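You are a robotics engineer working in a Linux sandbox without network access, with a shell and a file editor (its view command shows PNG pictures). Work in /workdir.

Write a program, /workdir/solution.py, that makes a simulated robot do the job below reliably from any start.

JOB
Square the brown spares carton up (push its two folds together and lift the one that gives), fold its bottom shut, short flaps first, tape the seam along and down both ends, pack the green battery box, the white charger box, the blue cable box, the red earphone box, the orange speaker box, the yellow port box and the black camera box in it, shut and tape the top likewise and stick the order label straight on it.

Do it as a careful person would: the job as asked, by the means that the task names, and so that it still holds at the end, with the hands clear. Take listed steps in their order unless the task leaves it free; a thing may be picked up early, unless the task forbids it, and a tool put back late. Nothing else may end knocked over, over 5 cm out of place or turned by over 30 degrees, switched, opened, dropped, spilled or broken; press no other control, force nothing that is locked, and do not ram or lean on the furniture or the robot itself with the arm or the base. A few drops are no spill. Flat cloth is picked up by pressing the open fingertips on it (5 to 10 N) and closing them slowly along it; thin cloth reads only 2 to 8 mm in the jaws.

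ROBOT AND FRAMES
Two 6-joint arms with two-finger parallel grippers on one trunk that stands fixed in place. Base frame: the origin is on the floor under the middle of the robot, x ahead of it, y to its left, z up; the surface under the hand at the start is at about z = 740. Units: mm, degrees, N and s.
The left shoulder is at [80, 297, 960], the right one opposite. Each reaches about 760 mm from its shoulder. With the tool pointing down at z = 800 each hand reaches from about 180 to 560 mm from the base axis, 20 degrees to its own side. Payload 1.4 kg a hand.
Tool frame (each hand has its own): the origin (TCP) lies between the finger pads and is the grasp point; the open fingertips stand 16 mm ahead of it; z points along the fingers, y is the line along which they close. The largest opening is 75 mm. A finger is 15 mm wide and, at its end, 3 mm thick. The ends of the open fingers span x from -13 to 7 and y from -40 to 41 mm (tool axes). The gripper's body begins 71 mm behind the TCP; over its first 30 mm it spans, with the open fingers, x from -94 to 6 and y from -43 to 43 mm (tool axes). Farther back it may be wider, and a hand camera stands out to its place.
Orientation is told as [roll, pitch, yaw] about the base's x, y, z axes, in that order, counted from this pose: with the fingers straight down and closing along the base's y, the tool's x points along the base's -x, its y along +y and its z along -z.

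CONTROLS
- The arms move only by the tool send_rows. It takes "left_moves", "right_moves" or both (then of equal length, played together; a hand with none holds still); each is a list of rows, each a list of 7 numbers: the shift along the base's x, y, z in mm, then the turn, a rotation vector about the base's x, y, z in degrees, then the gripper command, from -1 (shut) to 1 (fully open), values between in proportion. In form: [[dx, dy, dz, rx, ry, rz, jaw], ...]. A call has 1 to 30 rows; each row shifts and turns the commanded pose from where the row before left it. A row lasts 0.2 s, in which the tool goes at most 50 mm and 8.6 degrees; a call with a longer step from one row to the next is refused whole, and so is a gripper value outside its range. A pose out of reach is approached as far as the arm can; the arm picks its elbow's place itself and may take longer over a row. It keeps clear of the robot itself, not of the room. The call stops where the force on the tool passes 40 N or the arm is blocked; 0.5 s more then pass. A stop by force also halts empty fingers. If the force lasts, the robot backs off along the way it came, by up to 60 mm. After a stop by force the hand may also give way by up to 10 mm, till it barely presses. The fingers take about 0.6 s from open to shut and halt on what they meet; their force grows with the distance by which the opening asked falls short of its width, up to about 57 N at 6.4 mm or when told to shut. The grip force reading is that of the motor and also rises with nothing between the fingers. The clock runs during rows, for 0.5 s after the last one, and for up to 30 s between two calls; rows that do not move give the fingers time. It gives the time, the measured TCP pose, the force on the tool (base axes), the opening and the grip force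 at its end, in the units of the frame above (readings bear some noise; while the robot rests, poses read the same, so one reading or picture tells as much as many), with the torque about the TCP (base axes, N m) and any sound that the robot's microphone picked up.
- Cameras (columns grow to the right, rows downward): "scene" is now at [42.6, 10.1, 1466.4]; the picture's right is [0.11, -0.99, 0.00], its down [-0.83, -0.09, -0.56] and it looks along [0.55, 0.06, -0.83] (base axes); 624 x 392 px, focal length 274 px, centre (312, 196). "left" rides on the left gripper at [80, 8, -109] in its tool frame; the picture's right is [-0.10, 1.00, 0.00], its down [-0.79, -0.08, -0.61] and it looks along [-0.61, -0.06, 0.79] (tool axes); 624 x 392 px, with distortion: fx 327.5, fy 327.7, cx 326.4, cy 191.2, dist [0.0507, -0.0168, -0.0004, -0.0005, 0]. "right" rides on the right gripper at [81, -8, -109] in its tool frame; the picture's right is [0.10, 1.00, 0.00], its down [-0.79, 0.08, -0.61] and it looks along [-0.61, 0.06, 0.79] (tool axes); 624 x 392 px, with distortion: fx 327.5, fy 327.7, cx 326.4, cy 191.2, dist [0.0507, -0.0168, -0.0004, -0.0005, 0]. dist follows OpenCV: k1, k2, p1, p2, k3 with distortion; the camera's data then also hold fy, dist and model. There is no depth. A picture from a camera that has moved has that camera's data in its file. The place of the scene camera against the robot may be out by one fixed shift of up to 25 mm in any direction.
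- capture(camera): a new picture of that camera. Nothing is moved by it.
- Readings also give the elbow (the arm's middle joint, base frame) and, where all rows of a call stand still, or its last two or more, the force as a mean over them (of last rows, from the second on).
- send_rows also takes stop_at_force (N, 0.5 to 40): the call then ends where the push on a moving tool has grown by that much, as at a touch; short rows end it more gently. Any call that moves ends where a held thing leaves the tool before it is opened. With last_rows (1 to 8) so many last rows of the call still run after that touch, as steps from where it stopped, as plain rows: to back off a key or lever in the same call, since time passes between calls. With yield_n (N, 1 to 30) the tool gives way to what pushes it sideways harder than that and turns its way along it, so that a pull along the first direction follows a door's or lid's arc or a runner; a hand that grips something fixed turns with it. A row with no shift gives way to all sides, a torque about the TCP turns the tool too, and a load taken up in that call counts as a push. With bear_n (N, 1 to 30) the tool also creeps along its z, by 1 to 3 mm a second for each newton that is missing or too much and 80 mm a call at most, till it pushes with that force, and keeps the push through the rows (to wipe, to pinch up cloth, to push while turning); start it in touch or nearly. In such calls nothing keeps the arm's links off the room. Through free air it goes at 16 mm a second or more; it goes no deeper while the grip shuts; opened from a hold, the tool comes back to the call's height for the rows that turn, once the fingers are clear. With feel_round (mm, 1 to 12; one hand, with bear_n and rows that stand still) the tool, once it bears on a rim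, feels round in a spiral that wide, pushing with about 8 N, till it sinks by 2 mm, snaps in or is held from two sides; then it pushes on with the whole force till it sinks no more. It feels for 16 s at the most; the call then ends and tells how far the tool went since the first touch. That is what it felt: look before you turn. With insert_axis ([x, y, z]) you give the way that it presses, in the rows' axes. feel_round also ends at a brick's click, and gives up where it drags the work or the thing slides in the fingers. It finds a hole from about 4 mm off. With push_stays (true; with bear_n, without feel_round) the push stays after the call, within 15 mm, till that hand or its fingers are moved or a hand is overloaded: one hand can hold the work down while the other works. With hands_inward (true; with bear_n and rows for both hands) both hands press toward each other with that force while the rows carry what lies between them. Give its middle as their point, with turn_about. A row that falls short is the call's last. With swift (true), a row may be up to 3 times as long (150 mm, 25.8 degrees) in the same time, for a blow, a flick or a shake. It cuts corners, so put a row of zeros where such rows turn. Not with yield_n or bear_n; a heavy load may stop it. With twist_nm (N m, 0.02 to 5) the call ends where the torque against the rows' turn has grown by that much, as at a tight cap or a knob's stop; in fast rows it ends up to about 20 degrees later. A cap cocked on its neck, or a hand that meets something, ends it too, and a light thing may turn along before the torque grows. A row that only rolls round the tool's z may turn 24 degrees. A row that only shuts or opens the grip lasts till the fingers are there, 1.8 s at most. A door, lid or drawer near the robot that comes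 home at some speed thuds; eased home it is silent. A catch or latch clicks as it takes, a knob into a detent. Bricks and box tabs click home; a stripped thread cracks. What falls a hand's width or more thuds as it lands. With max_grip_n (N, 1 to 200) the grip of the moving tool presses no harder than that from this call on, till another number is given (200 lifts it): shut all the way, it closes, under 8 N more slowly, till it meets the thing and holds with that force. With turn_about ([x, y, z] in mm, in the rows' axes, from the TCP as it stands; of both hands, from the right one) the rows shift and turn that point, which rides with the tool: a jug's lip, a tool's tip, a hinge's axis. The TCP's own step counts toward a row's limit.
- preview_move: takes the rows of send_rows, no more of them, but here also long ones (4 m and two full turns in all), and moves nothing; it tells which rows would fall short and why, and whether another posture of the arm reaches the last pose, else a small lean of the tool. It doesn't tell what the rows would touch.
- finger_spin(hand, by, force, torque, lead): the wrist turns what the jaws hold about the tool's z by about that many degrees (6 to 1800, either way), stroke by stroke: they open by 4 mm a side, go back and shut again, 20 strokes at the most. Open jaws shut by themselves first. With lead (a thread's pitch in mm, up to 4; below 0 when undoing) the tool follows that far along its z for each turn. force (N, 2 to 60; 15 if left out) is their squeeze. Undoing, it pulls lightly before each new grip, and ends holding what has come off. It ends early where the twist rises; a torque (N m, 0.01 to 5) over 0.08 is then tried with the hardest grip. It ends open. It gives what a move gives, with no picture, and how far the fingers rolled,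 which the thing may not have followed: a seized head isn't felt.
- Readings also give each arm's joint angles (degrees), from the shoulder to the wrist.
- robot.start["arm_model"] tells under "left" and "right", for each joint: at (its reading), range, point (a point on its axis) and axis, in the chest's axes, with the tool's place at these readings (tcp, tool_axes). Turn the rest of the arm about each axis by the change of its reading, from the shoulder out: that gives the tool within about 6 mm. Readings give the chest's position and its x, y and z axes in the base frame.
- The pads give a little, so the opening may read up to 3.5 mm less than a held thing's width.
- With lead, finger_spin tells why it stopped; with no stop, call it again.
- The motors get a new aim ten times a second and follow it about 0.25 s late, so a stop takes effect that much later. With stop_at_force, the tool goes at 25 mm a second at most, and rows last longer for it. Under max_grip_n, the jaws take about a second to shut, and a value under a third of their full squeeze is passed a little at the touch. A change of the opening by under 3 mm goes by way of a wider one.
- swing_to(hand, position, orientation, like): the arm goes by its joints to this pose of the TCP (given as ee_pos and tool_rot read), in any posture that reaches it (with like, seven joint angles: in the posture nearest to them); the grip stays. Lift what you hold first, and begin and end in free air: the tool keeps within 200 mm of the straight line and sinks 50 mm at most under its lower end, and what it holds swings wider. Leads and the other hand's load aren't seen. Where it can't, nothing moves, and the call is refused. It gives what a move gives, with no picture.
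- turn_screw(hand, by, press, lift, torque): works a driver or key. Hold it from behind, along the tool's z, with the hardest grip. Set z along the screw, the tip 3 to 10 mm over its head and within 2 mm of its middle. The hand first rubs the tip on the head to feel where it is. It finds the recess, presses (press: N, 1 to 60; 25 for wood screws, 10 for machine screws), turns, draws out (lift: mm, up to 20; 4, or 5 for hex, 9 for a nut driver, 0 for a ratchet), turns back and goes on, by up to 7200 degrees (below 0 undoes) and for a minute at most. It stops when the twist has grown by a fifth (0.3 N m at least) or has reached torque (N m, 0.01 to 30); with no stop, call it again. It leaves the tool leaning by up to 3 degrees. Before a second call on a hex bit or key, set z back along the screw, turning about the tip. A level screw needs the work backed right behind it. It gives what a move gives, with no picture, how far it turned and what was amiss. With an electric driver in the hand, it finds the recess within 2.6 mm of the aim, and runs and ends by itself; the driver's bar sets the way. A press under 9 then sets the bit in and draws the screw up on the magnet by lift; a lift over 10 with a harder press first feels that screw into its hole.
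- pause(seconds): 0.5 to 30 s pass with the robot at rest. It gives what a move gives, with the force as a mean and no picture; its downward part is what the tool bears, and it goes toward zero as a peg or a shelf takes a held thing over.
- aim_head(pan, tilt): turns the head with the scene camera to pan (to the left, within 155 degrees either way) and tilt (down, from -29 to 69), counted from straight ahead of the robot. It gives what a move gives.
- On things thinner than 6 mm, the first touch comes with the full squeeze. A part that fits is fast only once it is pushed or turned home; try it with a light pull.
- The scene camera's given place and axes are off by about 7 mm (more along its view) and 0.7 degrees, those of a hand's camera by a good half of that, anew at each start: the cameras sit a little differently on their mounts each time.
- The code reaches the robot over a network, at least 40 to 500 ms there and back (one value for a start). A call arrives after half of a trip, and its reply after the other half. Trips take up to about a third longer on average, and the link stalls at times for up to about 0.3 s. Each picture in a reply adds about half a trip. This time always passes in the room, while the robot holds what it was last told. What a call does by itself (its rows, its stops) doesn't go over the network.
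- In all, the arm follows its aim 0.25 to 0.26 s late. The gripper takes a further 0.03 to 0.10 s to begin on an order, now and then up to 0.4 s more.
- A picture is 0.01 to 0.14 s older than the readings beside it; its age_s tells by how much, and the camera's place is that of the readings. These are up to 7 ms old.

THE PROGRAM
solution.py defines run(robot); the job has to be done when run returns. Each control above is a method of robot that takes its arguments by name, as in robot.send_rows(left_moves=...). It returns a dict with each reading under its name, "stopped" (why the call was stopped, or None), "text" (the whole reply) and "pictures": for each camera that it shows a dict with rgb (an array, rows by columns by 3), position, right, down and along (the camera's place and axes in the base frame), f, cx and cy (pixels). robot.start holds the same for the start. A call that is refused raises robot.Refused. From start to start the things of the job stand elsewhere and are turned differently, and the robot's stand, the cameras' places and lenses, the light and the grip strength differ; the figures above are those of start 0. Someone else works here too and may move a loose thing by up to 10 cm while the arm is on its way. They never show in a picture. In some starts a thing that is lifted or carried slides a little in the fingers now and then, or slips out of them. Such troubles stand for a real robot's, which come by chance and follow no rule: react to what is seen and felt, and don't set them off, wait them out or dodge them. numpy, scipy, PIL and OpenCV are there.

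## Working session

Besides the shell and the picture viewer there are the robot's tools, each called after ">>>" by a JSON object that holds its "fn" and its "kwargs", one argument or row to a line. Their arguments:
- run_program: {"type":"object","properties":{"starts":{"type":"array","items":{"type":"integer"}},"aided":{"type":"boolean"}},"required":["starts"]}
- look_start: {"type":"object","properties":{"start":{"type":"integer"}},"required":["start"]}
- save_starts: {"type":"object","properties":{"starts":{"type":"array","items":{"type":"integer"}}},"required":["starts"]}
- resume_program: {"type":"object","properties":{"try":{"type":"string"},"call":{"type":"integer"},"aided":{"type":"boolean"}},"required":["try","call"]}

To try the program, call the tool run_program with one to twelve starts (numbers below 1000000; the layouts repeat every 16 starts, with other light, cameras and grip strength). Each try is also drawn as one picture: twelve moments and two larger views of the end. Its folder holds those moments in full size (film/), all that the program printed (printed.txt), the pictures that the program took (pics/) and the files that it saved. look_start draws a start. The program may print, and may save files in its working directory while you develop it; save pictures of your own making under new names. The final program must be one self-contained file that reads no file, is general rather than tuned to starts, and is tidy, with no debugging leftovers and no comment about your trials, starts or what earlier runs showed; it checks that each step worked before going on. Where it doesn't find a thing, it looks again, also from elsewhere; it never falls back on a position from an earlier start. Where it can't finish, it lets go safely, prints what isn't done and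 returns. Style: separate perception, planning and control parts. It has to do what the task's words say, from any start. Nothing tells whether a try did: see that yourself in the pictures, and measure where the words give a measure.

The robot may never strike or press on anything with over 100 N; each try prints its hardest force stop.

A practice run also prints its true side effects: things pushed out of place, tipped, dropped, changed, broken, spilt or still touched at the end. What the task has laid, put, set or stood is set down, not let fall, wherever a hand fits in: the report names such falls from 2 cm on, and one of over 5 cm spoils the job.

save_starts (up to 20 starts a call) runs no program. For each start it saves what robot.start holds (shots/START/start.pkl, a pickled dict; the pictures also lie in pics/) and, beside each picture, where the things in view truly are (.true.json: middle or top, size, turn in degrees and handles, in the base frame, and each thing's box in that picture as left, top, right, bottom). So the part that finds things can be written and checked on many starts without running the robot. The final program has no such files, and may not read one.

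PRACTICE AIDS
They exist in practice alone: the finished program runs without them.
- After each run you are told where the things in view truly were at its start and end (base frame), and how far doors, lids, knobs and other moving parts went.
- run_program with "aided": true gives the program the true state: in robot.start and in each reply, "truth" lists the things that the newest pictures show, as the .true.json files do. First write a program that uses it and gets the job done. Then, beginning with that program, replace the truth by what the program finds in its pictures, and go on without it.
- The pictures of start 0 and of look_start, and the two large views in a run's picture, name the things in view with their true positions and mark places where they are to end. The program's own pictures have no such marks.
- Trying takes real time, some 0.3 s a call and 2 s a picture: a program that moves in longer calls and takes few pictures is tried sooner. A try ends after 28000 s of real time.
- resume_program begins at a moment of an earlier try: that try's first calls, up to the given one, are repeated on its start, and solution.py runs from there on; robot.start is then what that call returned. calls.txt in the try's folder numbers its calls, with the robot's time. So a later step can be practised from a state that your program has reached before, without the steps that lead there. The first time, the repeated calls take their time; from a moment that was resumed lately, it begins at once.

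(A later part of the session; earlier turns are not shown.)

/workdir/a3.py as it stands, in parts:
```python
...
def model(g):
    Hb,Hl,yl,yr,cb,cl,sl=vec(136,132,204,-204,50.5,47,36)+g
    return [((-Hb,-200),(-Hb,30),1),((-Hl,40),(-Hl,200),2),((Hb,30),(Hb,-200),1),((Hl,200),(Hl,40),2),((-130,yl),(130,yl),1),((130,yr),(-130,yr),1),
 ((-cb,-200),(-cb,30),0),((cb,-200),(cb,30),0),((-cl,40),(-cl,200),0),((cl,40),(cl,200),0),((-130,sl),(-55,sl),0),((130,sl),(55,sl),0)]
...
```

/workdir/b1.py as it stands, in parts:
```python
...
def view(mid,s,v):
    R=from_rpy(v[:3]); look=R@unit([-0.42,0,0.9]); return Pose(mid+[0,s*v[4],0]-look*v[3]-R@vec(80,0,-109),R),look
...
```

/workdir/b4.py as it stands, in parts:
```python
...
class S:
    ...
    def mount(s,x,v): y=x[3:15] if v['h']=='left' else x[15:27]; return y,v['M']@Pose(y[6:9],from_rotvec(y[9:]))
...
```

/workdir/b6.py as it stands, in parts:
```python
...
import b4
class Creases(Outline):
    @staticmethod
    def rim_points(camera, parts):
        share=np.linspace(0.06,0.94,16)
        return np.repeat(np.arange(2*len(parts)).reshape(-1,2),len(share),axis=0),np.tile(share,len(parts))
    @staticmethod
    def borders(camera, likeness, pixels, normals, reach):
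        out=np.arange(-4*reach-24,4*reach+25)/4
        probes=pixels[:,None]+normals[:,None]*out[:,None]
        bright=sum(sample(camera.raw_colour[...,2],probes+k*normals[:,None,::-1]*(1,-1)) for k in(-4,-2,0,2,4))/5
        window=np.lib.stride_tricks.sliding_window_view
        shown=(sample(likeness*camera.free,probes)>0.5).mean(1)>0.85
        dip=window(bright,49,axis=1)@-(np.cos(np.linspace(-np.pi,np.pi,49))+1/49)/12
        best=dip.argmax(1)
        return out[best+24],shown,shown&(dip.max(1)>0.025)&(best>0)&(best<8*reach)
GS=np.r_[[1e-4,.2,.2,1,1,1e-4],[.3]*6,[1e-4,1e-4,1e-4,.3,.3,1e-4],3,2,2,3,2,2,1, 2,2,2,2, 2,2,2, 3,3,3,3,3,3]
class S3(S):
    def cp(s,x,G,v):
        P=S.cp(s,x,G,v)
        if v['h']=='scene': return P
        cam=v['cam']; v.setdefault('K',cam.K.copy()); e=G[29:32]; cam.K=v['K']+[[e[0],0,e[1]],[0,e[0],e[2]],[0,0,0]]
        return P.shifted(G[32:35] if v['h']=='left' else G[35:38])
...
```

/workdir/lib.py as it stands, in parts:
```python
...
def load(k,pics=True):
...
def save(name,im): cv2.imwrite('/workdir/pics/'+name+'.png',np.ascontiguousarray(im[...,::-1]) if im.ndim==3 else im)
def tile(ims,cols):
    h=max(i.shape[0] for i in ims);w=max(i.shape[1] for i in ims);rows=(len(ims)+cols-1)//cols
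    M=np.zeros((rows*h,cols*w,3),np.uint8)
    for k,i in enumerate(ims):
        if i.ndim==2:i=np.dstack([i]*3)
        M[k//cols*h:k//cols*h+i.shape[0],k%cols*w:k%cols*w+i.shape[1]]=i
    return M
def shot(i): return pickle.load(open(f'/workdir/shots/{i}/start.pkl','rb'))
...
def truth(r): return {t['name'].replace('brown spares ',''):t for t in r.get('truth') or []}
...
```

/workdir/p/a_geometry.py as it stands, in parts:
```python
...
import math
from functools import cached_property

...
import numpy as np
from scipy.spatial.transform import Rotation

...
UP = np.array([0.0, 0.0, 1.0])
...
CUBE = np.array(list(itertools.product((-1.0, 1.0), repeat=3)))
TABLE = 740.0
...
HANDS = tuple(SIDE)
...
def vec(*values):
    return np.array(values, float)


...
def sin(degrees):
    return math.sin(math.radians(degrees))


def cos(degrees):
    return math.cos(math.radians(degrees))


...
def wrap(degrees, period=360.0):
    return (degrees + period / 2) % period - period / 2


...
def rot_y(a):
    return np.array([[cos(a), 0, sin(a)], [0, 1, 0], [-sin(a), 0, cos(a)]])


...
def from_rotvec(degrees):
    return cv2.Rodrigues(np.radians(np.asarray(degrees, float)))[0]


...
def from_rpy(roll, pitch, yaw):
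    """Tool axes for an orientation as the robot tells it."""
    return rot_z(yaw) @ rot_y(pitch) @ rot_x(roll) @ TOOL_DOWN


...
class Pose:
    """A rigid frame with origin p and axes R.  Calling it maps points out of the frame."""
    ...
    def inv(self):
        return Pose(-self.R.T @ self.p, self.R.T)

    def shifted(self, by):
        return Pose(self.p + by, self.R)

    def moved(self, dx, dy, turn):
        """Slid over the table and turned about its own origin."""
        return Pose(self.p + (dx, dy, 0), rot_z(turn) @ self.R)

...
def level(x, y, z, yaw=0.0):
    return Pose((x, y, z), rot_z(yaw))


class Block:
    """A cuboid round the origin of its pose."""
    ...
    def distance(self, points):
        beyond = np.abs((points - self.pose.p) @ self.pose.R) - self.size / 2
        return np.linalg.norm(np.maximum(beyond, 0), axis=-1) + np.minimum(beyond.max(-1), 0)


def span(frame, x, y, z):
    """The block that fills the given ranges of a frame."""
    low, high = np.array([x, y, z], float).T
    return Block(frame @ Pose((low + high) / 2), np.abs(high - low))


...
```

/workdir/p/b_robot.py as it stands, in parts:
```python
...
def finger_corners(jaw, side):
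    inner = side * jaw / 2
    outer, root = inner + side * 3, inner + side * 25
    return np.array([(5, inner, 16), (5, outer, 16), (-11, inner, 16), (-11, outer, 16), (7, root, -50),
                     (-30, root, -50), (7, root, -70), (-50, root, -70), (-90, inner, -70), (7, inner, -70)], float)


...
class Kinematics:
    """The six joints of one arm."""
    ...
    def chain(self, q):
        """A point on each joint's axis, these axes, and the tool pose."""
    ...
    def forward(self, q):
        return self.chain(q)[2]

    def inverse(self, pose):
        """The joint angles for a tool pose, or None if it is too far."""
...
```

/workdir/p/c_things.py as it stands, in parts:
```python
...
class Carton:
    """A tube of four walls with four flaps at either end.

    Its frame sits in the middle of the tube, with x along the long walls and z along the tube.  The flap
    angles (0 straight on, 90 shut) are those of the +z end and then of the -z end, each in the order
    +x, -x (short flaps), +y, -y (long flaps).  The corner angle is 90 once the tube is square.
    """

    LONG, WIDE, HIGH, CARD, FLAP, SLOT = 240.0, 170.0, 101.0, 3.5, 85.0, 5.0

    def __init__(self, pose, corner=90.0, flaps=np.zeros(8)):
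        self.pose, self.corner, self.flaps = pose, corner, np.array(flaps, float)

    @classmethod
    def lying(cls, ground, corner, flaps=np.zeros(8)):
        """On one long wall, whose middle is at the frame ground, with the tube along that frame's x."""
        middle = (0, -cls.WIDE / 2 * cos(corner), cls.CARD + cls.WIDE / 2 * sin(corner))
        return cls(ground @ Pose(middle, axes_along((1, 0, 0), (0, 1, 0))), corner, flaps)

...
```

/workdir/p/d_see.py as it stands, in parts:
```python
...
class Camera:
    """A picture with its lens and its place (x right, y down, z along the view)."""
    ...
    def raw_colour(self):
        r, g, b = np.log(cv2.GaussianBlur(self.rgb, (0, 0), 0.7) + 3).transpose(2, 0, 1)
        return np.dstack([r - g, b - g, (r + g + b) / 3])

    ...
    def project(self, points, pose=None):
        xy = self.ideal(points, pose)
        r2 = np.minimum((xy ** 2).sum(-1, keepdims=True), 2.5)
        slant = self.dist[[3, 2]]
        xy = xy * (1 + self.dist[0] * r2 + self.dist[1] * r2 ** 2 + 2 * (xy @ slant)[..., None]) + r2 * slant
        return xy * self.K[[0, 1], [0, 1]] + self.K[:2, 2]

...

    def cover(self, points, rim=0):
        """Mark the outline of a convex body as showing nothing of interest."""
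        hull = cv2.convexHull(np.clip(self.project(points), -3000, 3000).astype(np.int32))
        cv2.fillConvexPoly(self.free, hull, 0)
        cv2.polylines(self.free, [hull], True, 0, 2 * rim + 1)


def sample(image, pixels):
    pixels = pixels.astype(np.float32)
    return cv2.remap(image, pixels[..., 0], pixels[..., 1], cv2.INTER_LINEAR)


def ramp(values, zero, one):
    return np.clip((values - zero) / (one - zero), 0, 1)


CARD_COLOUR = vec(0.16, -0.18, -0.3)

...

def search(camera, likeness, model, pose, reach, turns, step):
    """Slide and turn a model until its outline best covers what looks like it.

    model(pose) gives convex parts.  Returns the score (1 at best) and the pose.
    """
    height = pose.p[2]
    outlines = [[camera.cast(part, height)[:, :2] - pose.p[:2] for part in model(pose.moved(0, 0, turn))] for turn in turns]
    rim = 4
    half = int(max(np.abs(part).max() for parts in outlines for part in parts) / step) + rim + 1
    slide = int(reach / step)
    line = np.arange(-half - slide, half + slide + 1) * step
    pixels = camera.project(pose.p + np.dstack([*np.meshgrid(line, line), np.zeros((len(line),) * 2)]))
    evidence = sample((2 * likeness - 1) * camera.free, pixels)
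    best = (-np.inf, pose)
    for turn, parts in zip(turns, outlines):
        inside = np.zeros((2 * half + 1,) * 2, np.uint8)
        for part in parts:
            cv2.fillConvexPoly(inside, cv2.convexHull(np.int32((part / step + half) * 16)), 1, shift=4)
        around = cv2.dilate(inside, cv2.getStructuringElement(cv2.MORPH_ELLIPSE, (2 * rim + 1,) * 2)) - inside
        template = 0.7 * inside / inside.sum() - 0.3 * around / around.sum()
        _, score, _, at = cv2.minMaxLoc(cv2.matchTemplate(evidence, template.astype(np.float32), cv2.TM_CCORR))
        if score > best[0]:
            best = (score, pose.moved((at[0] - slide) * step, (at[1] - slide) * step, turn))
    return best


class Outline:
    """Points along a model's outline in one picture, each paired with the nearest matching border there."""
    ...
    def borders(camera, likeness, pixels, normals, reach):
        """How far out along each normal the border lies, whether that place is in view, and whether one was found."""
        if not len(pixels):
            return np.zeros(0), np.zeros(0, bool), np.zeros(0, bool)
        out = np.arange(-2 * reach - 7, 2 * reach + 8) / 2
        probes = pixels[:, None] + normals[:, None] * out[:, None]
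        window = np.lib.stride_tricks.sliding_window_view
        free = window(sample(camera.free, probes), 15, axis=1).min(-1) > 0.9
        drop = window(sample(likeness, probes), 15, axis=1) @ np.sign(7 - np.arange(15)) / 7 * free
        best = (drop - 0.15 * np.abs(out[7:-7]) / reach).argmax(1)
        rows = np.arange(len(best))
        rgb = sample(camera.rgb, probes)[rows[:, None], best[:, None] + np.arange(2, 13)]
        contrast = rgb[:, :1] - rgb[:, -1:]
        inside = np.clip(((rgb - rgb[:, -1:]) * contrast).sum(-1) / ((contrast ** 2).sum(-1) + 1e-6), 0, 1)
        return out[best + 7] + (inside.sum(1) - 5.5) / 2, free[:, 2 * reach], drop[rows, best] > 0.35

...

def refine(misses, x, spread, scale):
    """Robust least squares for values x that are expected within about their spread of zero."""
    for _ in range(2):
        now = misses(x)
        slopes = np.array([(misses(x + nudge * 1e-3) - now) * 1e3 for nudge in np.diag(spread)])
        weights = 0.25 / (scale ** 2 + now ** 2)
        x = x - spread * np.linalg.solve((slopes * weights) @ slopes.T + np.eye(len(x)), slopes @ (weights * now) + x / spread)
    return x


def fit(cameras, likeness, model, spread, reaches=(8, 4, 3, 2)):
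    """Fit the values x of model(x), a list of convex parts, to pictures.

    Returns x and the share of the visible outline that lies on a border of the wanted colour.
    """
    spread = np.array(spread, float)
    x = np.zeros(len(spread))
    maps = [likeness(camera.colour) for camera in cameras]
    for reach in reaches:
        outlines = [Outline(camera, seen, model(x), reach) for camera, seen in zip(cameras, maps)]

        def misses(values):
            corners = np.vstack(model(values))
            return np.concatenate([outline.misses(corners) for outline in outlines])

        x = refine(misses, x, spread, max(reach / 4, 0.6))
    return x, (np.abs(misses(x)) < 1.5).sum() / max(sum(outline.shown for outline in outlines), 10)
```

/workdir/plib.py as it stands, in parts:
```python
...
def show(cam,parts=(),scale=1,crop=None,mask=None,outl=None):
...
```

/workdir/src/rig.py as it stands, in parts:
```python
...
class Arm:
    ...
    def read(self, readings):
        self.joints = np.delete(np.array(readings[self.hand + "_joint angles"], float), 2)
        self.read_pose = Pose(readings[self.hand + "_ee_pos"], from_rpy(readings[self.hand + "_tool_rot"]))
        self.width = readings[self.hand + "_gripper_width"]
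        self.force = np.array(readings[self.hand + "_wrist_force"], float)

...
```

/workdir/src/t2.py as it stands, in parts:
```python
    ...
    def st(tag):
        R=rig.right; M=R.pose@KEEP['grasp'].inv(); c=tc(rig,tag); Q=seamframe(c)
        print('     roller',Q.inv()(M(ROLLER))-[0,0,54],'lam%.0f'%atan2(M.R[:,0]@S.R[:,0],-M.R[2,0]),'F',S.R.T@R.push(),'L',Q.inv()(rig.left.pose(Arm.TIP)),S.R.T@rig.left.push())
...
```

View /workdir/pics/o.png

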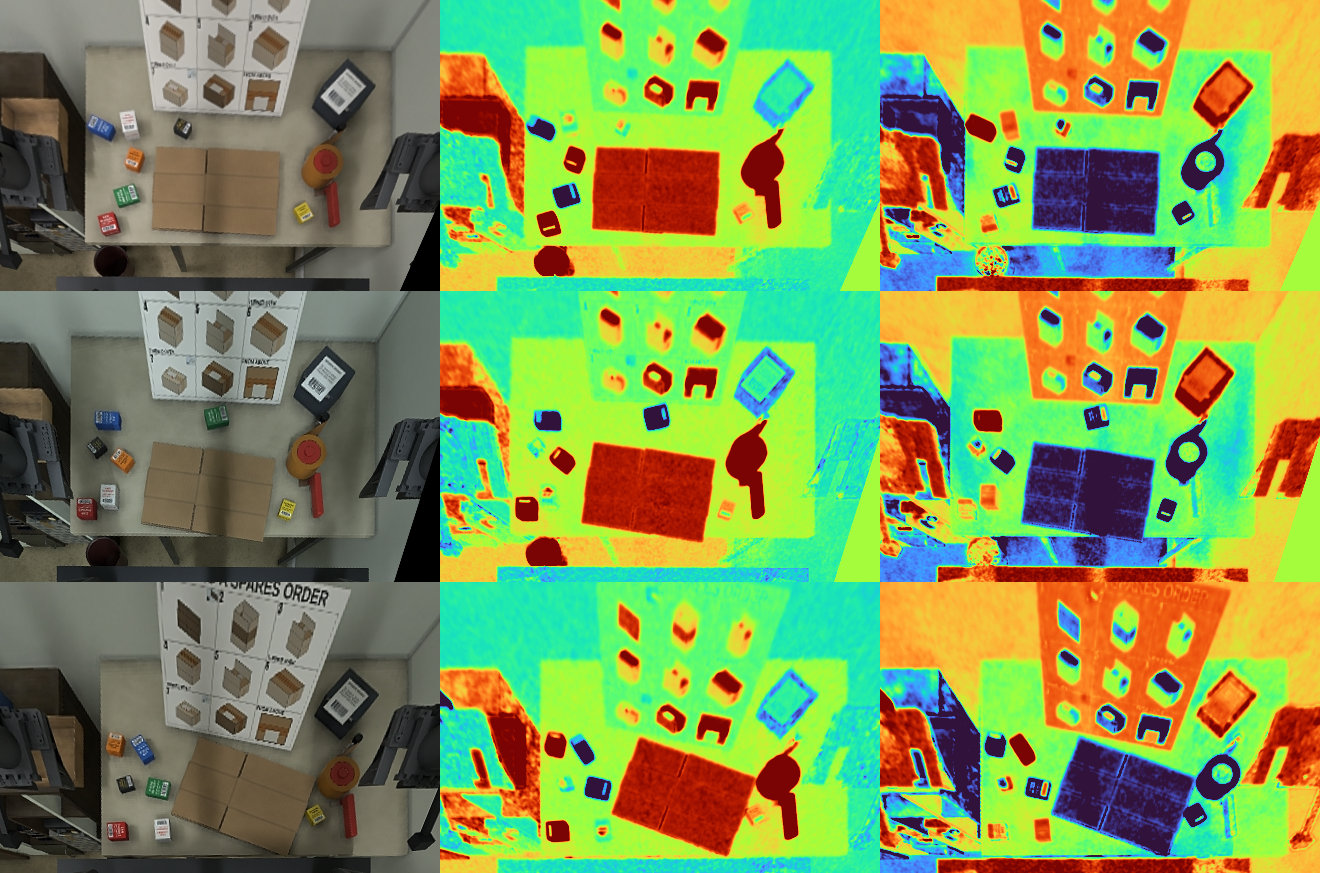

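```bash
cd /workdir; python3 - <<'E'
s=open('p/b_robot.py').read()
s=s.rstrip('\n')+'''

    def parts(self, q, jaw):
        """Convex bodies that take in all of the arm that may hide something from a camera."""
        points, axes, tool = self.chain(q)
        shoulder, elbow, wrist, knuckle = points[1:5]
        links = ((shoulder, elbow, 45), (elbow, wrist, 45), (wrist, knuckle + 60 * self.side * axes[4], 32))
        hand = (((-100, 12), (-46, 46), (-112, -70)), ((-76, -12), (-32, 32), (-198, -90)), ((0, 98), (-24, 24), (-135, -90)))
        return ([tool(finger_corners(jaw + 4, side) * (1.1, 1, 1) - (0, 2 * side, 0)) for side in (-1, 1)]
                + [span(tool, *ranges).corners for ranges in hand] + [np.vstack([a + CUBE * r, b + CUBE * r]) for a, b, r in links])


class Errors:
    """How an arm and its camera truly lie against what the readings tell.

    The values are the joints' offsets (6), a shift of the whole arm (3) and the camera's slip on its mount (6).
    """

    SPREAD = vec(0.7, 0.4, 0.4, 2.5, 2.5, 2.5, 6, 6, 1, 4, 4, 5, 0.3, 0.3, 0.3)
    LASH = vec(0.14, 0.02, 0.02, 0.05, 0.2, 0.1)

    def __init__(self, values=np.zeros(15)):
        self.offset, self.shift = values[:6], values[6:9]
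        self.slip = Pose(values[9:12], from_rotvec(values[12:]))

    def at(self, q, lead):
        """True minus read joint angles; lead tells which way each joint last moved."""
        pitch = q[1] + q[2] + q[3] - 180
        return self.offset - self.LASH * lead - vec(0, 0, 0, 0.5 * sin(pitch), 0.2 * cos(pitch) * sin(q[4] - 90), 0)


'''
open('p/b_robot.py','w').write(s)
s=open('p/c_things.py').read().replace('85.0, 5.0','85.0, 7.0')
s=s.rstrip('\n')+'''

    def creases(self):
        """The ends of the creases and slots that show on the upper side of the flat carton."""
        panels = self.panels()
        short, long = panels[0], panels[2]
        lines = [wall.pose(wall.size / 2 * [(1, -0.95, end), (1, 0.95, end)]) for wall in (short, long) for end in (-1, 1)]
        return lines + [short.pose(short.size / 2 * [(1, 1, 0.1 * end), (1, 1, 2.7 * end)]) for end in (-1, 1)]


class Box(Block):
    """One of the boxes to be packed, with x along its long side."""

    SIZES = {"green": (72, 54, 18), "white": (62, 46, 34), "blue": (76, 40, 24), "red": (58, 52, 28),
             "orange": (56, 44, 26), "yellow": (52, 42, 20), "black": (48, 38, 22)}

    def __init__(self, name, pose, size=None):
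        super().__init__(pose, self.SIZES[name] if size is None else size)
        self.name = name

    def at(self, pose):
        return Box(self.name, pose, self.size)


class Gun:
    """The tape gun.  Lying on its side, its x runs from the handle to the roller and its z is up."""

    LYING, WEIGHT = 29.0, 4.1
    ROLLER, MASS_CENTRE = vec(140, -57, 0), vec(15, -10, -4)

    @staticmethod
    def blocks(pose):
        """The handle, the roll and the head."""
        return [span(pose, (-155, -27), (-30, -6), (-14, 14)), span(pose, (-21, 87), (-49, 59), (-29, 27)),
                span(pose, (70, 165), (-72, -20), (-29, 29))]

    @classmethod
    def parts(cls, pose):
        """The coloured parts: the handle and the roll."""
        roll = [(33 + 54 * cos(a), 5 + 54 * sin(a), z) for a in range(0, 360, 15) for z in (-24, 24)]
        return [cls.blocks(pose)[0].corners, pose(roll)]


class Label:
    """The order label, with x along it, from the end that stands out of its feeder."""

    SIZE, FEEDER_HIGH = vec(114, 76, 0.4), 75.0

    @classmethod
    def parts(cls, pose):
        return [Block(pose, cls.SIZE).corners]

    @classmethod
    def feeder(cls, pose):
        return span(pose, (-35, 90), (-62, 62), (-cls.FEEDER_HIGH, -1))


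class World:
    """What is known of the work place.  The table's frame is on its top, the board's under the middle of its foot."""

    TABLE_SIZE = vec(650, 1000, 24)

    def __init__(self):
        self.table = self.board = self.gun = self.feeder = self.carton = None
        self.boxes = {}

    @classmethod
    def top(cls, table):
        return Block(table.shifted(-UP * cls.TABLE_SIZE[2] / 2), cls.TABLE_SIZE)

    @staticmethod
    def leaflet(board, high=328):
        return span(board @ Pose(R=rot_y(36)), (0, 4), (-210, 210), (0, high))

    def room(self):
        """All that stands fast, but for the table: the robot's plate and post, the walls and the cupboard."""
        blocks = [span(Pose(), (-100, 162), (-400, 400), (860, 895)), span(Pose(), (-100, -28), (-37, 37), (860, 1500))]
        if self.table is not None:
            blocks += [span(self.table, (-900, 900), (-900, -505), (-700, 1500)), span(self.table, (-150, 900), (520, 1500), (-700, 70)),
                       span(self.table, (-150, 900), (720, 1500), (0, 220)), self.leaflet(self.board)]
        return blocks

    def obstacles(self, *but):
        """Everything that a hand has to keep clear of, but for the things named."""
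        groups = {name: [box] for name, box in self.boxes.items()}
        groups["table"] = [span(Pose(), (0, 1200), (-900, 900), (0, TABLE))] if self.table is None else [self.top(self.table)]
        groups["gun"] = [] if self.gun is None else Gun.blocks(self.gun)
        groups["feeder"] = [] if self.feeder is None else [Label.feeder(self.feeder)]
        groups["carton"] = [] if self.carton is None else self.carton.panels()
        return self.room() + [block for name, blocks in groups.items() if name not in but for block in blocks]


'''
open('p/c_things.py','w').write(s)
s=open('p/d_see.py').read()
a=s.index('    def cover('); b=s.index('def sample(')
s=s[:a]+'''    def silhouette(self, parts, rim=0):
        """A mask of what convex parts in front of the camera take up, with a rim of so many pixels."""
        mask = np.zeros_like(self.free)
        for part in parts:
            if self.pose.inv()(part)[:, 2].min() > 20:
                hull = cv2.convexHull(np.clip(self.project(part), -3000, 3000).round().astype(np.int32))
                cv2.fillConvexPoly(mask, hull, 1)
                cv2.polylines(mask, [hull], True, 1, 2 * rim + 1)
        return mask

    def colours_at(self, points):
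        """The unbalanced colours of those of a grid of points that are in view."""
        pixels = self.project(points)
        return sample(self.raw_colour, pixels)[sample(self.free, pixels) > 0.9]


'''+s[b:]
a=s.index('CARD_COLOUR ='); b=s.index('def search(')
s=s[:a]+'''def grid(x, y, z, count=30):
    return np.dstack(np.meshgrid(np.linspace(*x, count), np.linspace(*y, count), [z]))


# Each of the following tells, from 0 to 1, how much each pixel of a picture looks like something.

CARD_COLOUR = vec(0.16, -0.18, -0.3)
HUES = {"red": 7, "blue": 122, "green": 200, "yellow": 275, "orange": 306}


def filled(camera, image, width):
    """With gaps closed that are narrower than so many mm at the table's distance."""
    size = 2 * int(np.clip(width * camera.K[0, 0] / (camera.pose.p[2] - TABLE) / 2, 1, 50)) + 1
    return cv2.morphologyEx(image, cv2.MORPH_CLOSE, np.ones((size, size), np.uint8))


def like_card(camera):
    red, blue, _ = cv2.split(camera.colour)
    return ramp(red - blue, 0.1, 0.27) * ramp(red + 0.35 * blue, 0.0, 0.05) * ramp(blue + 0.3 * red, 0.0, -0.05)


def like_table(camera):
    red, blue, bright = cv2.split(camera.colour)
    return ramp(np.abs(red + 0.15 * blue), 0.04, 0.015) * ramp(np.abs(blue + 0.02), 0.1, 0.06) * ramp(bright, -0.9, -0.6)


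def like_paper(camera):
    red, blue, bright = cv2.split(camera.colour)
    return filled(camera, ramp(np.abs(red), 0.12, 0.07) * ramp(blue, 0.035, 0.085) * ramp(bright, -0.65, -0.35), 30)


def like_hue(camera, hue):
    red, blue, _ = cv2.split(camera.colour)
    along, across = red * cos(hue) + blue * sin(hue), blue * cos(hue) - red * sin(hue)
    weakest = 0.3 if 260 < hue < 330 else 0.14
    return ramp(along, weakest, weakest + 0.16) * ramp(np.abs(across) - 0.2 * along, 0.09, 0.03)


def like_gun(camera):
    return filled(camera, np.maximum(like_hue(camera, 0), like_hue(camera, 310)), 12)


def like_box(camera, name):
    if name == "white":
        return like_paper(camera)
    if name in HUES:
        return filled(camera, like_hue(camera, HUES[name]), 25)
    red, blue, bright = cv2.split(camera.colour)
    dark = ramp(np.minimum(filled(camera, bright, 80), 0.1) - bright, 0.25, 0.55)
    return filled(camera, dark * ramp(np.abs(red), 0.14, 0.09) * ramp(np.abs(blue), 0.4, 0.25), 25)


'''+s[b:]
s=s.replace("maps = [likeness(camera.colour) for camera in cameras]","maps = [likeness(camera) for camera in cameras]")
s=s.replace('''def refine(''','''class Creases(Outline):
    """Points along lines, each paired with the nearest dark crease in the picture."""

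    @staticmethod
    def rim_points(camera, parts):
        share = np.linspace(0.03, 0.97, 16)
        return np.repeat(np.arange(2 * len(parts)).reshape(-1, 2), len(share), axis=0), np.tile(share, len(parts))

    @staticmethod
    def borders(camera, likeness, pixels, normals, reach):
        out = np.arange(-4 * reach - 24, 4 * reach + 25) / 4
        probes = pixels[:, None] + normals[:, None] * out[:, None]
        along = normals[:, None, ::-1] * (1, -1)
        bright = np.mean([sample(camera.raw_colour, probes + k * along)[..., 2] for k in (-4, -2, 0, 2, 4)], axis=0)
        shown = (sample(likeness * camera.free, probes) > 0.5).mean(1) > 0.85
        dip = sliding_window_view(bright, 49, axis=1) @ -(np.cos(np.linspace(-np.pi, np.pi, 49)) + 1 / 49) / 12
        best = dip.argmax(1)
        return out[best + 24], shown, shown & (dip.max(1) > 0.025) & (best > 0) & (best < 8 * reach)


def refine(''').replace("        window = np.lib.stride_tricks.sliding_window_view\n","").replace(" window("," sliding_window_view(")
open('p/d_see.py','w').write(s)
s=open('p/a_geometry.py').read().replace("from scipy.spatial","from numpy.lib.stride_tricks import sliding_window_view\nfrom scipy.spatial").replace("import cached_property","import cached_property, lru_cache, partial")
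open('p/a_geometry.py','w').write(s)
E
cat > p/e_find.py <<'E'
# ======================================================================================================
# Perception: finding the things, and calibration
# ======================================================================================================

def settle(cameras, likeness, model, pose):
    """Refine where a thing lies on its level.  Returns the pose and how well its outline fits."""
    x, quality = fit(cameras, likeness, lambda x: model(pose.moved(*x)), (15, 15, 10))
    return pose.moved(*x), quality


def table_tint(camera):
    """The table's colour: the commonest pale one in front of the robot."""
    colours = camera.colours_at(grid((350, 700), (-480, 350), TABLE, 80))
    colours = colours[(np.abs(colours[:, 0] - colours[:, 1] - 0.15) < 0.2) & (colours[:, 2] > np.median(colours[:, 2]) - 0.4)]
    near = np.abs(colours[::20, None, :2] - colours[:, :2]).max(-1) < 0.025
    return np.median(colours[near[near.sum(1).argmax()]], axis=0)


def card_tint(cameras, ground):
    """What the table's colour must be for one camera, judged by its pictures of the flat carton."""
    patch = ground(grid((-100, 100), (-250, 80), 10))
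    return np.median(np.vstack([camera.colours_at(patch) for camera in cameras]), axis=0) - CARD_COLOUR


def flat_parts(ground):
    return Carton.lying(ground, Carton.FLAT).parts()


def find_flat_carton(camera):
    """The frame under the long wall on which the flat carton lies, or None."""
    score, ground = search(camera, like_card(camera), flat_parts, level(450, 0, TABLE), 280, range(-40, 41, 4), 6)
    ground, quality = settle([camera], like_card, flat_parts, ground)
    return ground if score > 0.5 and quality > 0.5 else None


def find_table(camera):
    def parts(table):
        return [World.top(table).corners]
    seen = filled(camera, like_table(camera), 60)
    _, table = search(camera, np.where(seen > 0.5, 1, 0.3).astype(np.float32), parts, level(600, -100, TABLE), 200, [0], 10)
    x, _ = fit([camera], like_table, lambda x: parts(table.moved(*x)), (30, 30, 1), (20, 12, 8, 4, 3))
    return table.moved(*x)


def find_board(camera, table):
    """The foot of the leaflet's board.  Only what shows against the table tells it from the wall."""
    def parts(board):
        return [World.leaflet(board, 110).corners]
    paper = like_paper(camera) * camera.silhouette([World.top(table).corners])
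    seen = np.maximum(paper, np.minimum(filled(camera, paper, 130), like_card(camera)))
    _, board = search(camera, seen, parts, table.moved(60, 0, 0), 160, range(-21, 22, 3), 6)
    x, _ = fit([camera], lambda _: seen, lambda x: parts(board.moved(*x)), (40, 15, 5), (24, 12, 6, 3))
    return board.moved(*x)


def find_gun(camera, near, reach, turns):
    score, gun = search(camera, like_gun(camera), Gun.parts, near, reach, turns, 4)
    gun, quality = settle([camera], like_gun, Gun.parts, gun)
    return gun if score > 0.4 and quality > 0.45 else None


def find_label(camera, near, reach, others=()):
    def likeness(camera):
        return like_paper(camera) * (1 - camera.silhouette(others, 3))
    score, label = search(camera, likeness(camera), Label.parts, near, reach, range(-60, 61, 5), 3)
    label, quality = settle([camera], likeness, Label.parts, label)
    return label if score > 0.5 and quality > 0.45 else None


def find_box(camera, box, reach, allowed=1.0):
    """A box, which lies within reach of where it is thought to be and shows in the allowed part of the picture.

    Returns a score (1 at best) and the box in its place.
    """
    def parts(pose):
        return [box.at(pose).corners]
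    seen = like_box(camera, box.name) * allowed
    pose = box.pose
    if reach > 40:
        pose = search(camera, seen, parts, pose, reach, range(0, 180, 30), 4)[1]
    score, pose = search(camera, seen, parts, pose, 10 if reach > 40 else reach, range(-90, 90, 5), 1.5)
    x, _ = fit([camera], lambda _: seen, lambda x: parts(pose.moved(*x)), (3, 3, 4), (4, 3, 2))
    return score, box.at(pose.moved(*x))


def find_boxes(camera, world, names):
    """Those of the named boxes that show on the table."""
    over_table = Block(world.table.shifted(UP * 20), (*World.TABLE_SIZE[:2], 40)).corners
    known = [World.leaflet(world.board).corners, Label.feeder(world.feeder).corners, *Label.parts(world.feeder), *world.carton.parts()]
    if world.gun is not None:
        known += [*Gun.parts(world.gun), Gun.blocks(world.gun)[2].corners]
    allowed = camera.silhouette([over_table]) * (1 - camera.silhouette(known, 2))
    found = [find_box(camera, Box(name, world.table.shifted(UP * Box.SIZES[name][2] / 2)), 500, allowed) for name in names]
    return {box.name: box for score, box in found if score > 0.35}


def fingertip_pixels(cameras, expected):
    """Where the fingertips show in a hand's pictures: the tops of what stays dark in all of them."""
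    bright = np.sort([camera.raw_colour[..., 2] for camera in cameras], axis=0)[-2:].mean(0)
    tips = []
    for u, v in expected.round().astype(int):
        patch = np.exp(cv2.resize(bright[v - 30:v + 40, u - 35:u + 35], None, fx=4, fy=4, interpolation=cv2.INTER_CUBIC))
        dark = patch < (np.percentile(patch, 2) + np.median(patch[:60])) / 2
        _, labels, stats, _ = cv2.connectedComponentsWithStats(dark.astype(np.uint8))
        finger = 1 + stats[1:, cv2.CC_STAT_AREA].argmax()
        top = stats[finger, cv2.CC_STAT_TOP]
        middle = np.nonzero(labels[top:top + 12] == finger)[1].mean() + 0.5
        tips.append((u - 35.5 + middle / 4, v - 30.5 + top / 4))
    return np.array(tips)


class Calibration:
    """Works out the errors of both arms and all cameras from pictures of the flat carton and the table.

    shots holds for each hand its pictures, each with place(errors), which tells where it was taken from.
    """

    SPREAD = np.r_[30, 30, 3, 30, 30, 1, 10, 10, 12, 0.5, 0.5, 0.5, Errors.SPREAD, Errors.SPREAD]
    SLOTS = {"left": slice(12, 27), "right": slice(27, 42)}
    TIP_WEIGHT = 60

    def __init__(self, scene, shots, ground, table):
        self.cameras = [scene] + [shot for hand in HANDS for shot in shots[hand]]
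        self.first = ground, table, scene.pose
        self.shots = shots
        self.tips = {hand: fingertip_pixels(shots[hand], shots[hand][0].fingertips(Errors())) for hand in HANDS}
        self.x = np.zeros(len(self.SPREAD))
        self.quality = self.solve()

    def unpack(self, x):
        """The flat carton's frame, the table's, the scene camera's, and the errors of each arm."""
        ground, table, scene = self.first
        return (ground.moved(*x[:3]), table.moved(*x[3:6]), scene @ Pose(x[6:9], from_rotvec(x[9:12])),
                {hand: Errors(x[slot]) for hand, slot in self.SLOTS.items()})

    def layout(self, x):
        ground, table, scene, errors = self.unpack(x)
        carton = Carton.lying(ground, Carton.FLAT)
        places = [scene] + [shot.place(errors[hand]) for hand in HANDS for shot in self.shots[hand]]
        return {"carton": carton.parts(), "creases": carton.creases(), "table": [World.top(table).corners]}, places, errors

    def solve(self):
        maps = [like_card(camera) for camera in self.cameras]
        for reach in (50, 35, 22, 14, 8, 5, 4):
            models, places, _ = self.layout(self.x)
            outlines = []
            for index, camera in enumerate(self.cameras):
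                camera.pose = places[index]
                outlines.append((index, "carton", Outline(camera, maps[index], models["carton"], reach if index else 4)))
                if index == 0:
                    outlines.append((index, "table", Outline(camera, like_table(camera), models["table"], min(reach, 6))))
                elif reach < 10:
                    outlines.append((index, "creases", Creases(camera, maps[index], models["creases"], reach)))
            self.x = refine(partial(self.misses, outlines), self.x, self.SPREAD, max(reach / 5, 1.5))
        return (np.abs(self.misses(outlines, self.x)) < 2).mean()

    def misses(self, outlines, x):
        models, places, errors = self.layout(x)
        corners = {name: np.vstack(parts) for name, parts in models.items()}
        tips = [(self.shots[hand][0].fingertips(errors[hand]) - self.tips[hand]).ravel() / 2 for hand in HANDS]
        return np.concatenate([outline.misses(corners[name], places[index]) for index, name, outline in outlines] + tips * self.TIP_WEIGHT)


class HandShot(Camera):
    """A picture from a hand's camera, with the posture in which it was taken."""

    def __init__(self, picture, kin, mount, lead, jaw):
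        super().__init__(picture)
        self.kin, self.mount, self.lead, self.jaw = kin, mount, lead, jaw
        tool = self.pose @ mount.inv()
        self.joints = kin.inverse(tool)
        self.free = 1 - self.silhouette([tool(finger_corners(jaw, side)) for side in (-1, 1)], 18)
        self.free[315:] = 0

    def place(self, errors):
        return self.kin.forward(self.joints + errors.at(self.joints, self.lead)).shifted(errors.shift) @ self.mount @ errors.slip

    def fingertips(self, errors):
        return self.project(np.array([(5, side * (self.jaw / 2 + 2.4), 16) for side in (-1, 1)]), self.mount @ errors.slip)


E
sed -i 's/^    LONG, WIDE, HIGH, CARD, FLAP, SLOT = .*/&\n    FLAT = 2.2/' p/c_things.py
cat > b11.py <<'E'
from plib import *
import sys
np.set_printoptions(precision=1)
ims=[]; ims2=[]
def err(P,t,per=360,dy=0): return np.r_[(P.p-t['centre'])[:2]-gauge,wrap(P.yaw-t['yaw']-dy,per)] if P else None
for i in range(16,23):
    run=f'34_{i}'; L=load(run); st=L[0][3]; shots={h:[] for h in HANDS}; other=[]; scene=None; tag=None; t0=time.time()
    for n,fn,kw,r in L:
        if fn=='note': tag=kw['k']
        if fn!='capture': continue
        h=kw['camera']; p=r['pictures'][h]
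        if h=='scene':
            if scene is None: scene=Camera(p); T=truth(r)
            continue
        a=r['state']['arms'][h]; M=Pose(st[h+'_ee_pos'],from_rpy(*st[h+'_tool_rot'])).inv()@Camera(st['pictures'][h]).pose
        s=HandShot(p,Kinematics(h),M,a['lead'],a['width']); s.tag,s.h=tag,h; (shots[h] if tag=='cal' else other).append(s)
    scene.tint=t1=table_tint(scene); g=find_flat_carton(scene); tb=find_table(scene)
    for h in HANDS:
        t=card_tint(shots[h],g)
        for s in shots[h]+[o for o in other if o.h==h]: s.tint=t
    cal=Calibration(scene,shots,g,tb); g,tb,scene.pose,E=cal.unpack(cal.x); gauge=0; e=err(g,T['carton'],dy=90); gauge=e[:2]
    W=World(); W.table=tb; W.carton=Carton.lying(g,2.2); W.board=find_board(scene,tb); W.gun=find_gun(scene,level(450,-380,769),220,range(-30,31,5))
    W.feeder=find_label(scene,tb@level(100,-300,75,-40),160,[World.leaflet(W.board).corners]); W.boxes=find_boxes(scene,W,Box.SIZES)
    print(i,'%.0fs q%.2f'%(time.time()-t0,cal.quality),'tint',((card_tint([scene],g)-t1)*100).round(),'C',e,'table',tb.p[:2]-gauge,'%.1f'%tb.yaw,'board',(W.board.p-tb.p)[:2].round(),round(W.board.yaw),'gun',err(W.gun,T['red tape gun']),'label',err(W.feeder,T['order label'],dy=90))
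    TB={n.split()[0]:t for n,t in T.items() if n.endswith('box')}
    print('   ',*[n[:3]+str(err(b.pose,TB[n],180,90).round().astype(int)) for n,b in W.boxes.items()]); o=[]
    for s in other:
        s.pose=s.place(E[s.h])
        if s.tag=='gun': P=find_gun(s,W.gun or level(*T['red tape gun']['centre']),30,range(-9,10,3)); o+=['gun',err(P,T['red tape gun'])]; ims2.append(show(s,Gun.parts(P) if P else [],.6))
        if s.tag=='label': P=find_label(s,W.feeder,30); o+=['label',err(P,T['order label'],dy=90)]; ims2.append(show(s,Label.parts(P)+[Label.feeder(P).corners] if P else [],1.2,(160,0,470,196)))
        if s.tag in W.boxes: sc,b=find_box(s,W.boxes[s.tag],25); o+=[s.tag,'%.2f'%sc,err(b.pose,TB[s.tag],180,90)]
    print('   ',*o)
    ims.append(show(scene,[b.corners for b in [*W.boxes.values(),World.leaflet(W.board),Label.feeder(W.feeder),*(Gun.blocks(W.gun) if W.gun else [])]],1.6,(110,20,530,280)))
save('o',tile([tile(ims2[:8],4),tile([ims[0],ims[4]],2)],1))
E
OMP_NUM_THREADS=1 timeout 400 python3 b11.py
```

```text
16 2s q0.94 tint [-0.  2.  2.] C [-5.4  3.6  0.7] table [626.6 -83.5] 0.3 board [102.  70.] -2 gun [5.5 8.1 1. ] label [-2.2  6.7  0.5]
    gre[ 0 -3  1] whi[-2  1  1] blu[-2 -1  4] red[ 0 -4  1] ora[-1 -3  8] yel[3 2 1] bla[-2 -1 -6]
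    white 0.84 [0.2 4.1 0.7] black 0.71 [5.9 3.6 1. ] green 0.94 [-1.7 -1.  -0. ] gun [5.8 1.3 2.6] label [ 2.1 -1.2  0.5]
17 2s q0.94 tint [-0.  1.  3.] C [-2.7 -7.  -0.6] table [ 623.5 -135.3] -0.4 board [121. 101.] -3 gun [-0.8  5.4  0.4] label [-6.1  0.2 -0.8]
    gre[ 2 -4  0] whi[ 2 -1  6] blu[ 1 -3 -1] red[ 2 -3  2] ora[ 1 -5 -2] yel[-3  2  2] bla[ 1 -5 -2]
    white 0.78 [ 3.5 -1.2  0.4] black 0.85 [ 1.9 -1.3 -1.6] green 0.95 [ 1.9  0.3 -1.3] gun [1.6 3.6 1.1] label [-0.1 -3.9 -1.2]
18 2s q0.97 tint [-1.  2.  7.] C [1.4 3.  0.8] table [625.7 -33.1] 0.2 board [113.  23.] -2 gun [3.7 7.4 0.7] label [-2.1  3.1  0.5]
    gre[-1  0  1] whi[ 1 -3  0] blu[ 0 -1  1] red[ 0 -4  0] ora[-5 -7 71] yel[ 1  2 -2] bla[-2 -2  4]
    white 0.66 [-0.   0.6 -0.2] black 0.58 [  3.3   9.3 -89.8] green 0.93 [ 2.5 -0.4  1.1] gun [9.4 1.1 2. ] label [ 3.9 -0.3  1.1]
19 2s q0.97 tint [-1.  1. 12.] C [ 3.2  0.5 -0.3] table [ 577.2 -187.3] -0.6 board [70.  7.] 0 gun [ 0.5  4.9 -0. ] label [-4.  -1.5  0.3]
    gre[ 0 -6 -2] whi[ 3 -3 -1] blu[ 3 -5 -1] red[ 1 -5  1] ora[ 1 -4 -2] yel[-1  3  2] bla[ 304 -916   87]
    white 0.94 [-1.6  0.9 -1.1] black 0.00 [ 279.7 -940.    -3.4] green 0.91 [-1.9  1.6 -0.9] gun [5.3 4.8 1.7] label [ 3.3  0.1 -0. ]
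20 2s q0.94 tint [-0.  1. -1.] C [-1.3  0.3  0.7] table [ 528.1 -135. ] -0.5 board [58. 81.] -12 gun [1.8 5.4 0.6] label [-3.6  0.6 -0.4]
    gre[ 1 -4 -2] whi[ 2 -2  1] blu[ 1 -3  1] red[ 2 -3  0] ora[ -6  -6 -74] yel[0 1 3] bla[ 1 -3 -1]
    white 0.96 [-0.8  0.7  0.5] black 0.85 [-2.5  1.6 -0.4] green 0.92 [-1.7  1.   0.7] gun [6.7 2.2 1.8] label [ 2.7 -1.   0.6]
21 2s q0.94 tint [-1.  0.  6.] C [-11.5  -1.5  -0.7] table [524.  -82.8] -0.3 board [129.  67.] 0 gun [0.3 6.8 0.6] label [-4.7  2.4  0.3]
    gre[-1 -1  0] whi[ 293 -185  -61] blu[-3  0  0] red[-2 -1 -1] ora[-3 -2  1] yel[-2  2  0] bla[-8 -4 82]
    white 0.34 [ 317.7 -209.4   88.2] black 0.73 [ 4.2 -5.  89.9] green 0.95 [ 0.4 -0.5  0. ] gun [-0.3  4.2  1.3] label [ 1.9 -2.3  0.2]
22 2s q0.92 tint [-0.  0.  4.] C [-8.   1.3 -0.2] table [525.4 -36.6] -0.6 board [107.  31.] 2 gun [0.8 6.8 0.6] label [-5.4  2.2  0.1]
    gre[ 0 -3 -1] whi[ 1 -2  1] blu[-2 -3  1] red[ 1 -5  0] ora[-2 -4 -9] yel[-1  2 -2] bla[-1 -6 -2]
    white 0.94 [-2.3  0.6 -0.2] black 0.75 [-2.4 -0.   0. ] green 0.96 [-1.3  1.2 -0.2] gun [0.1 2.9 2. ] label [-2.2 -3.5  0.7]
```

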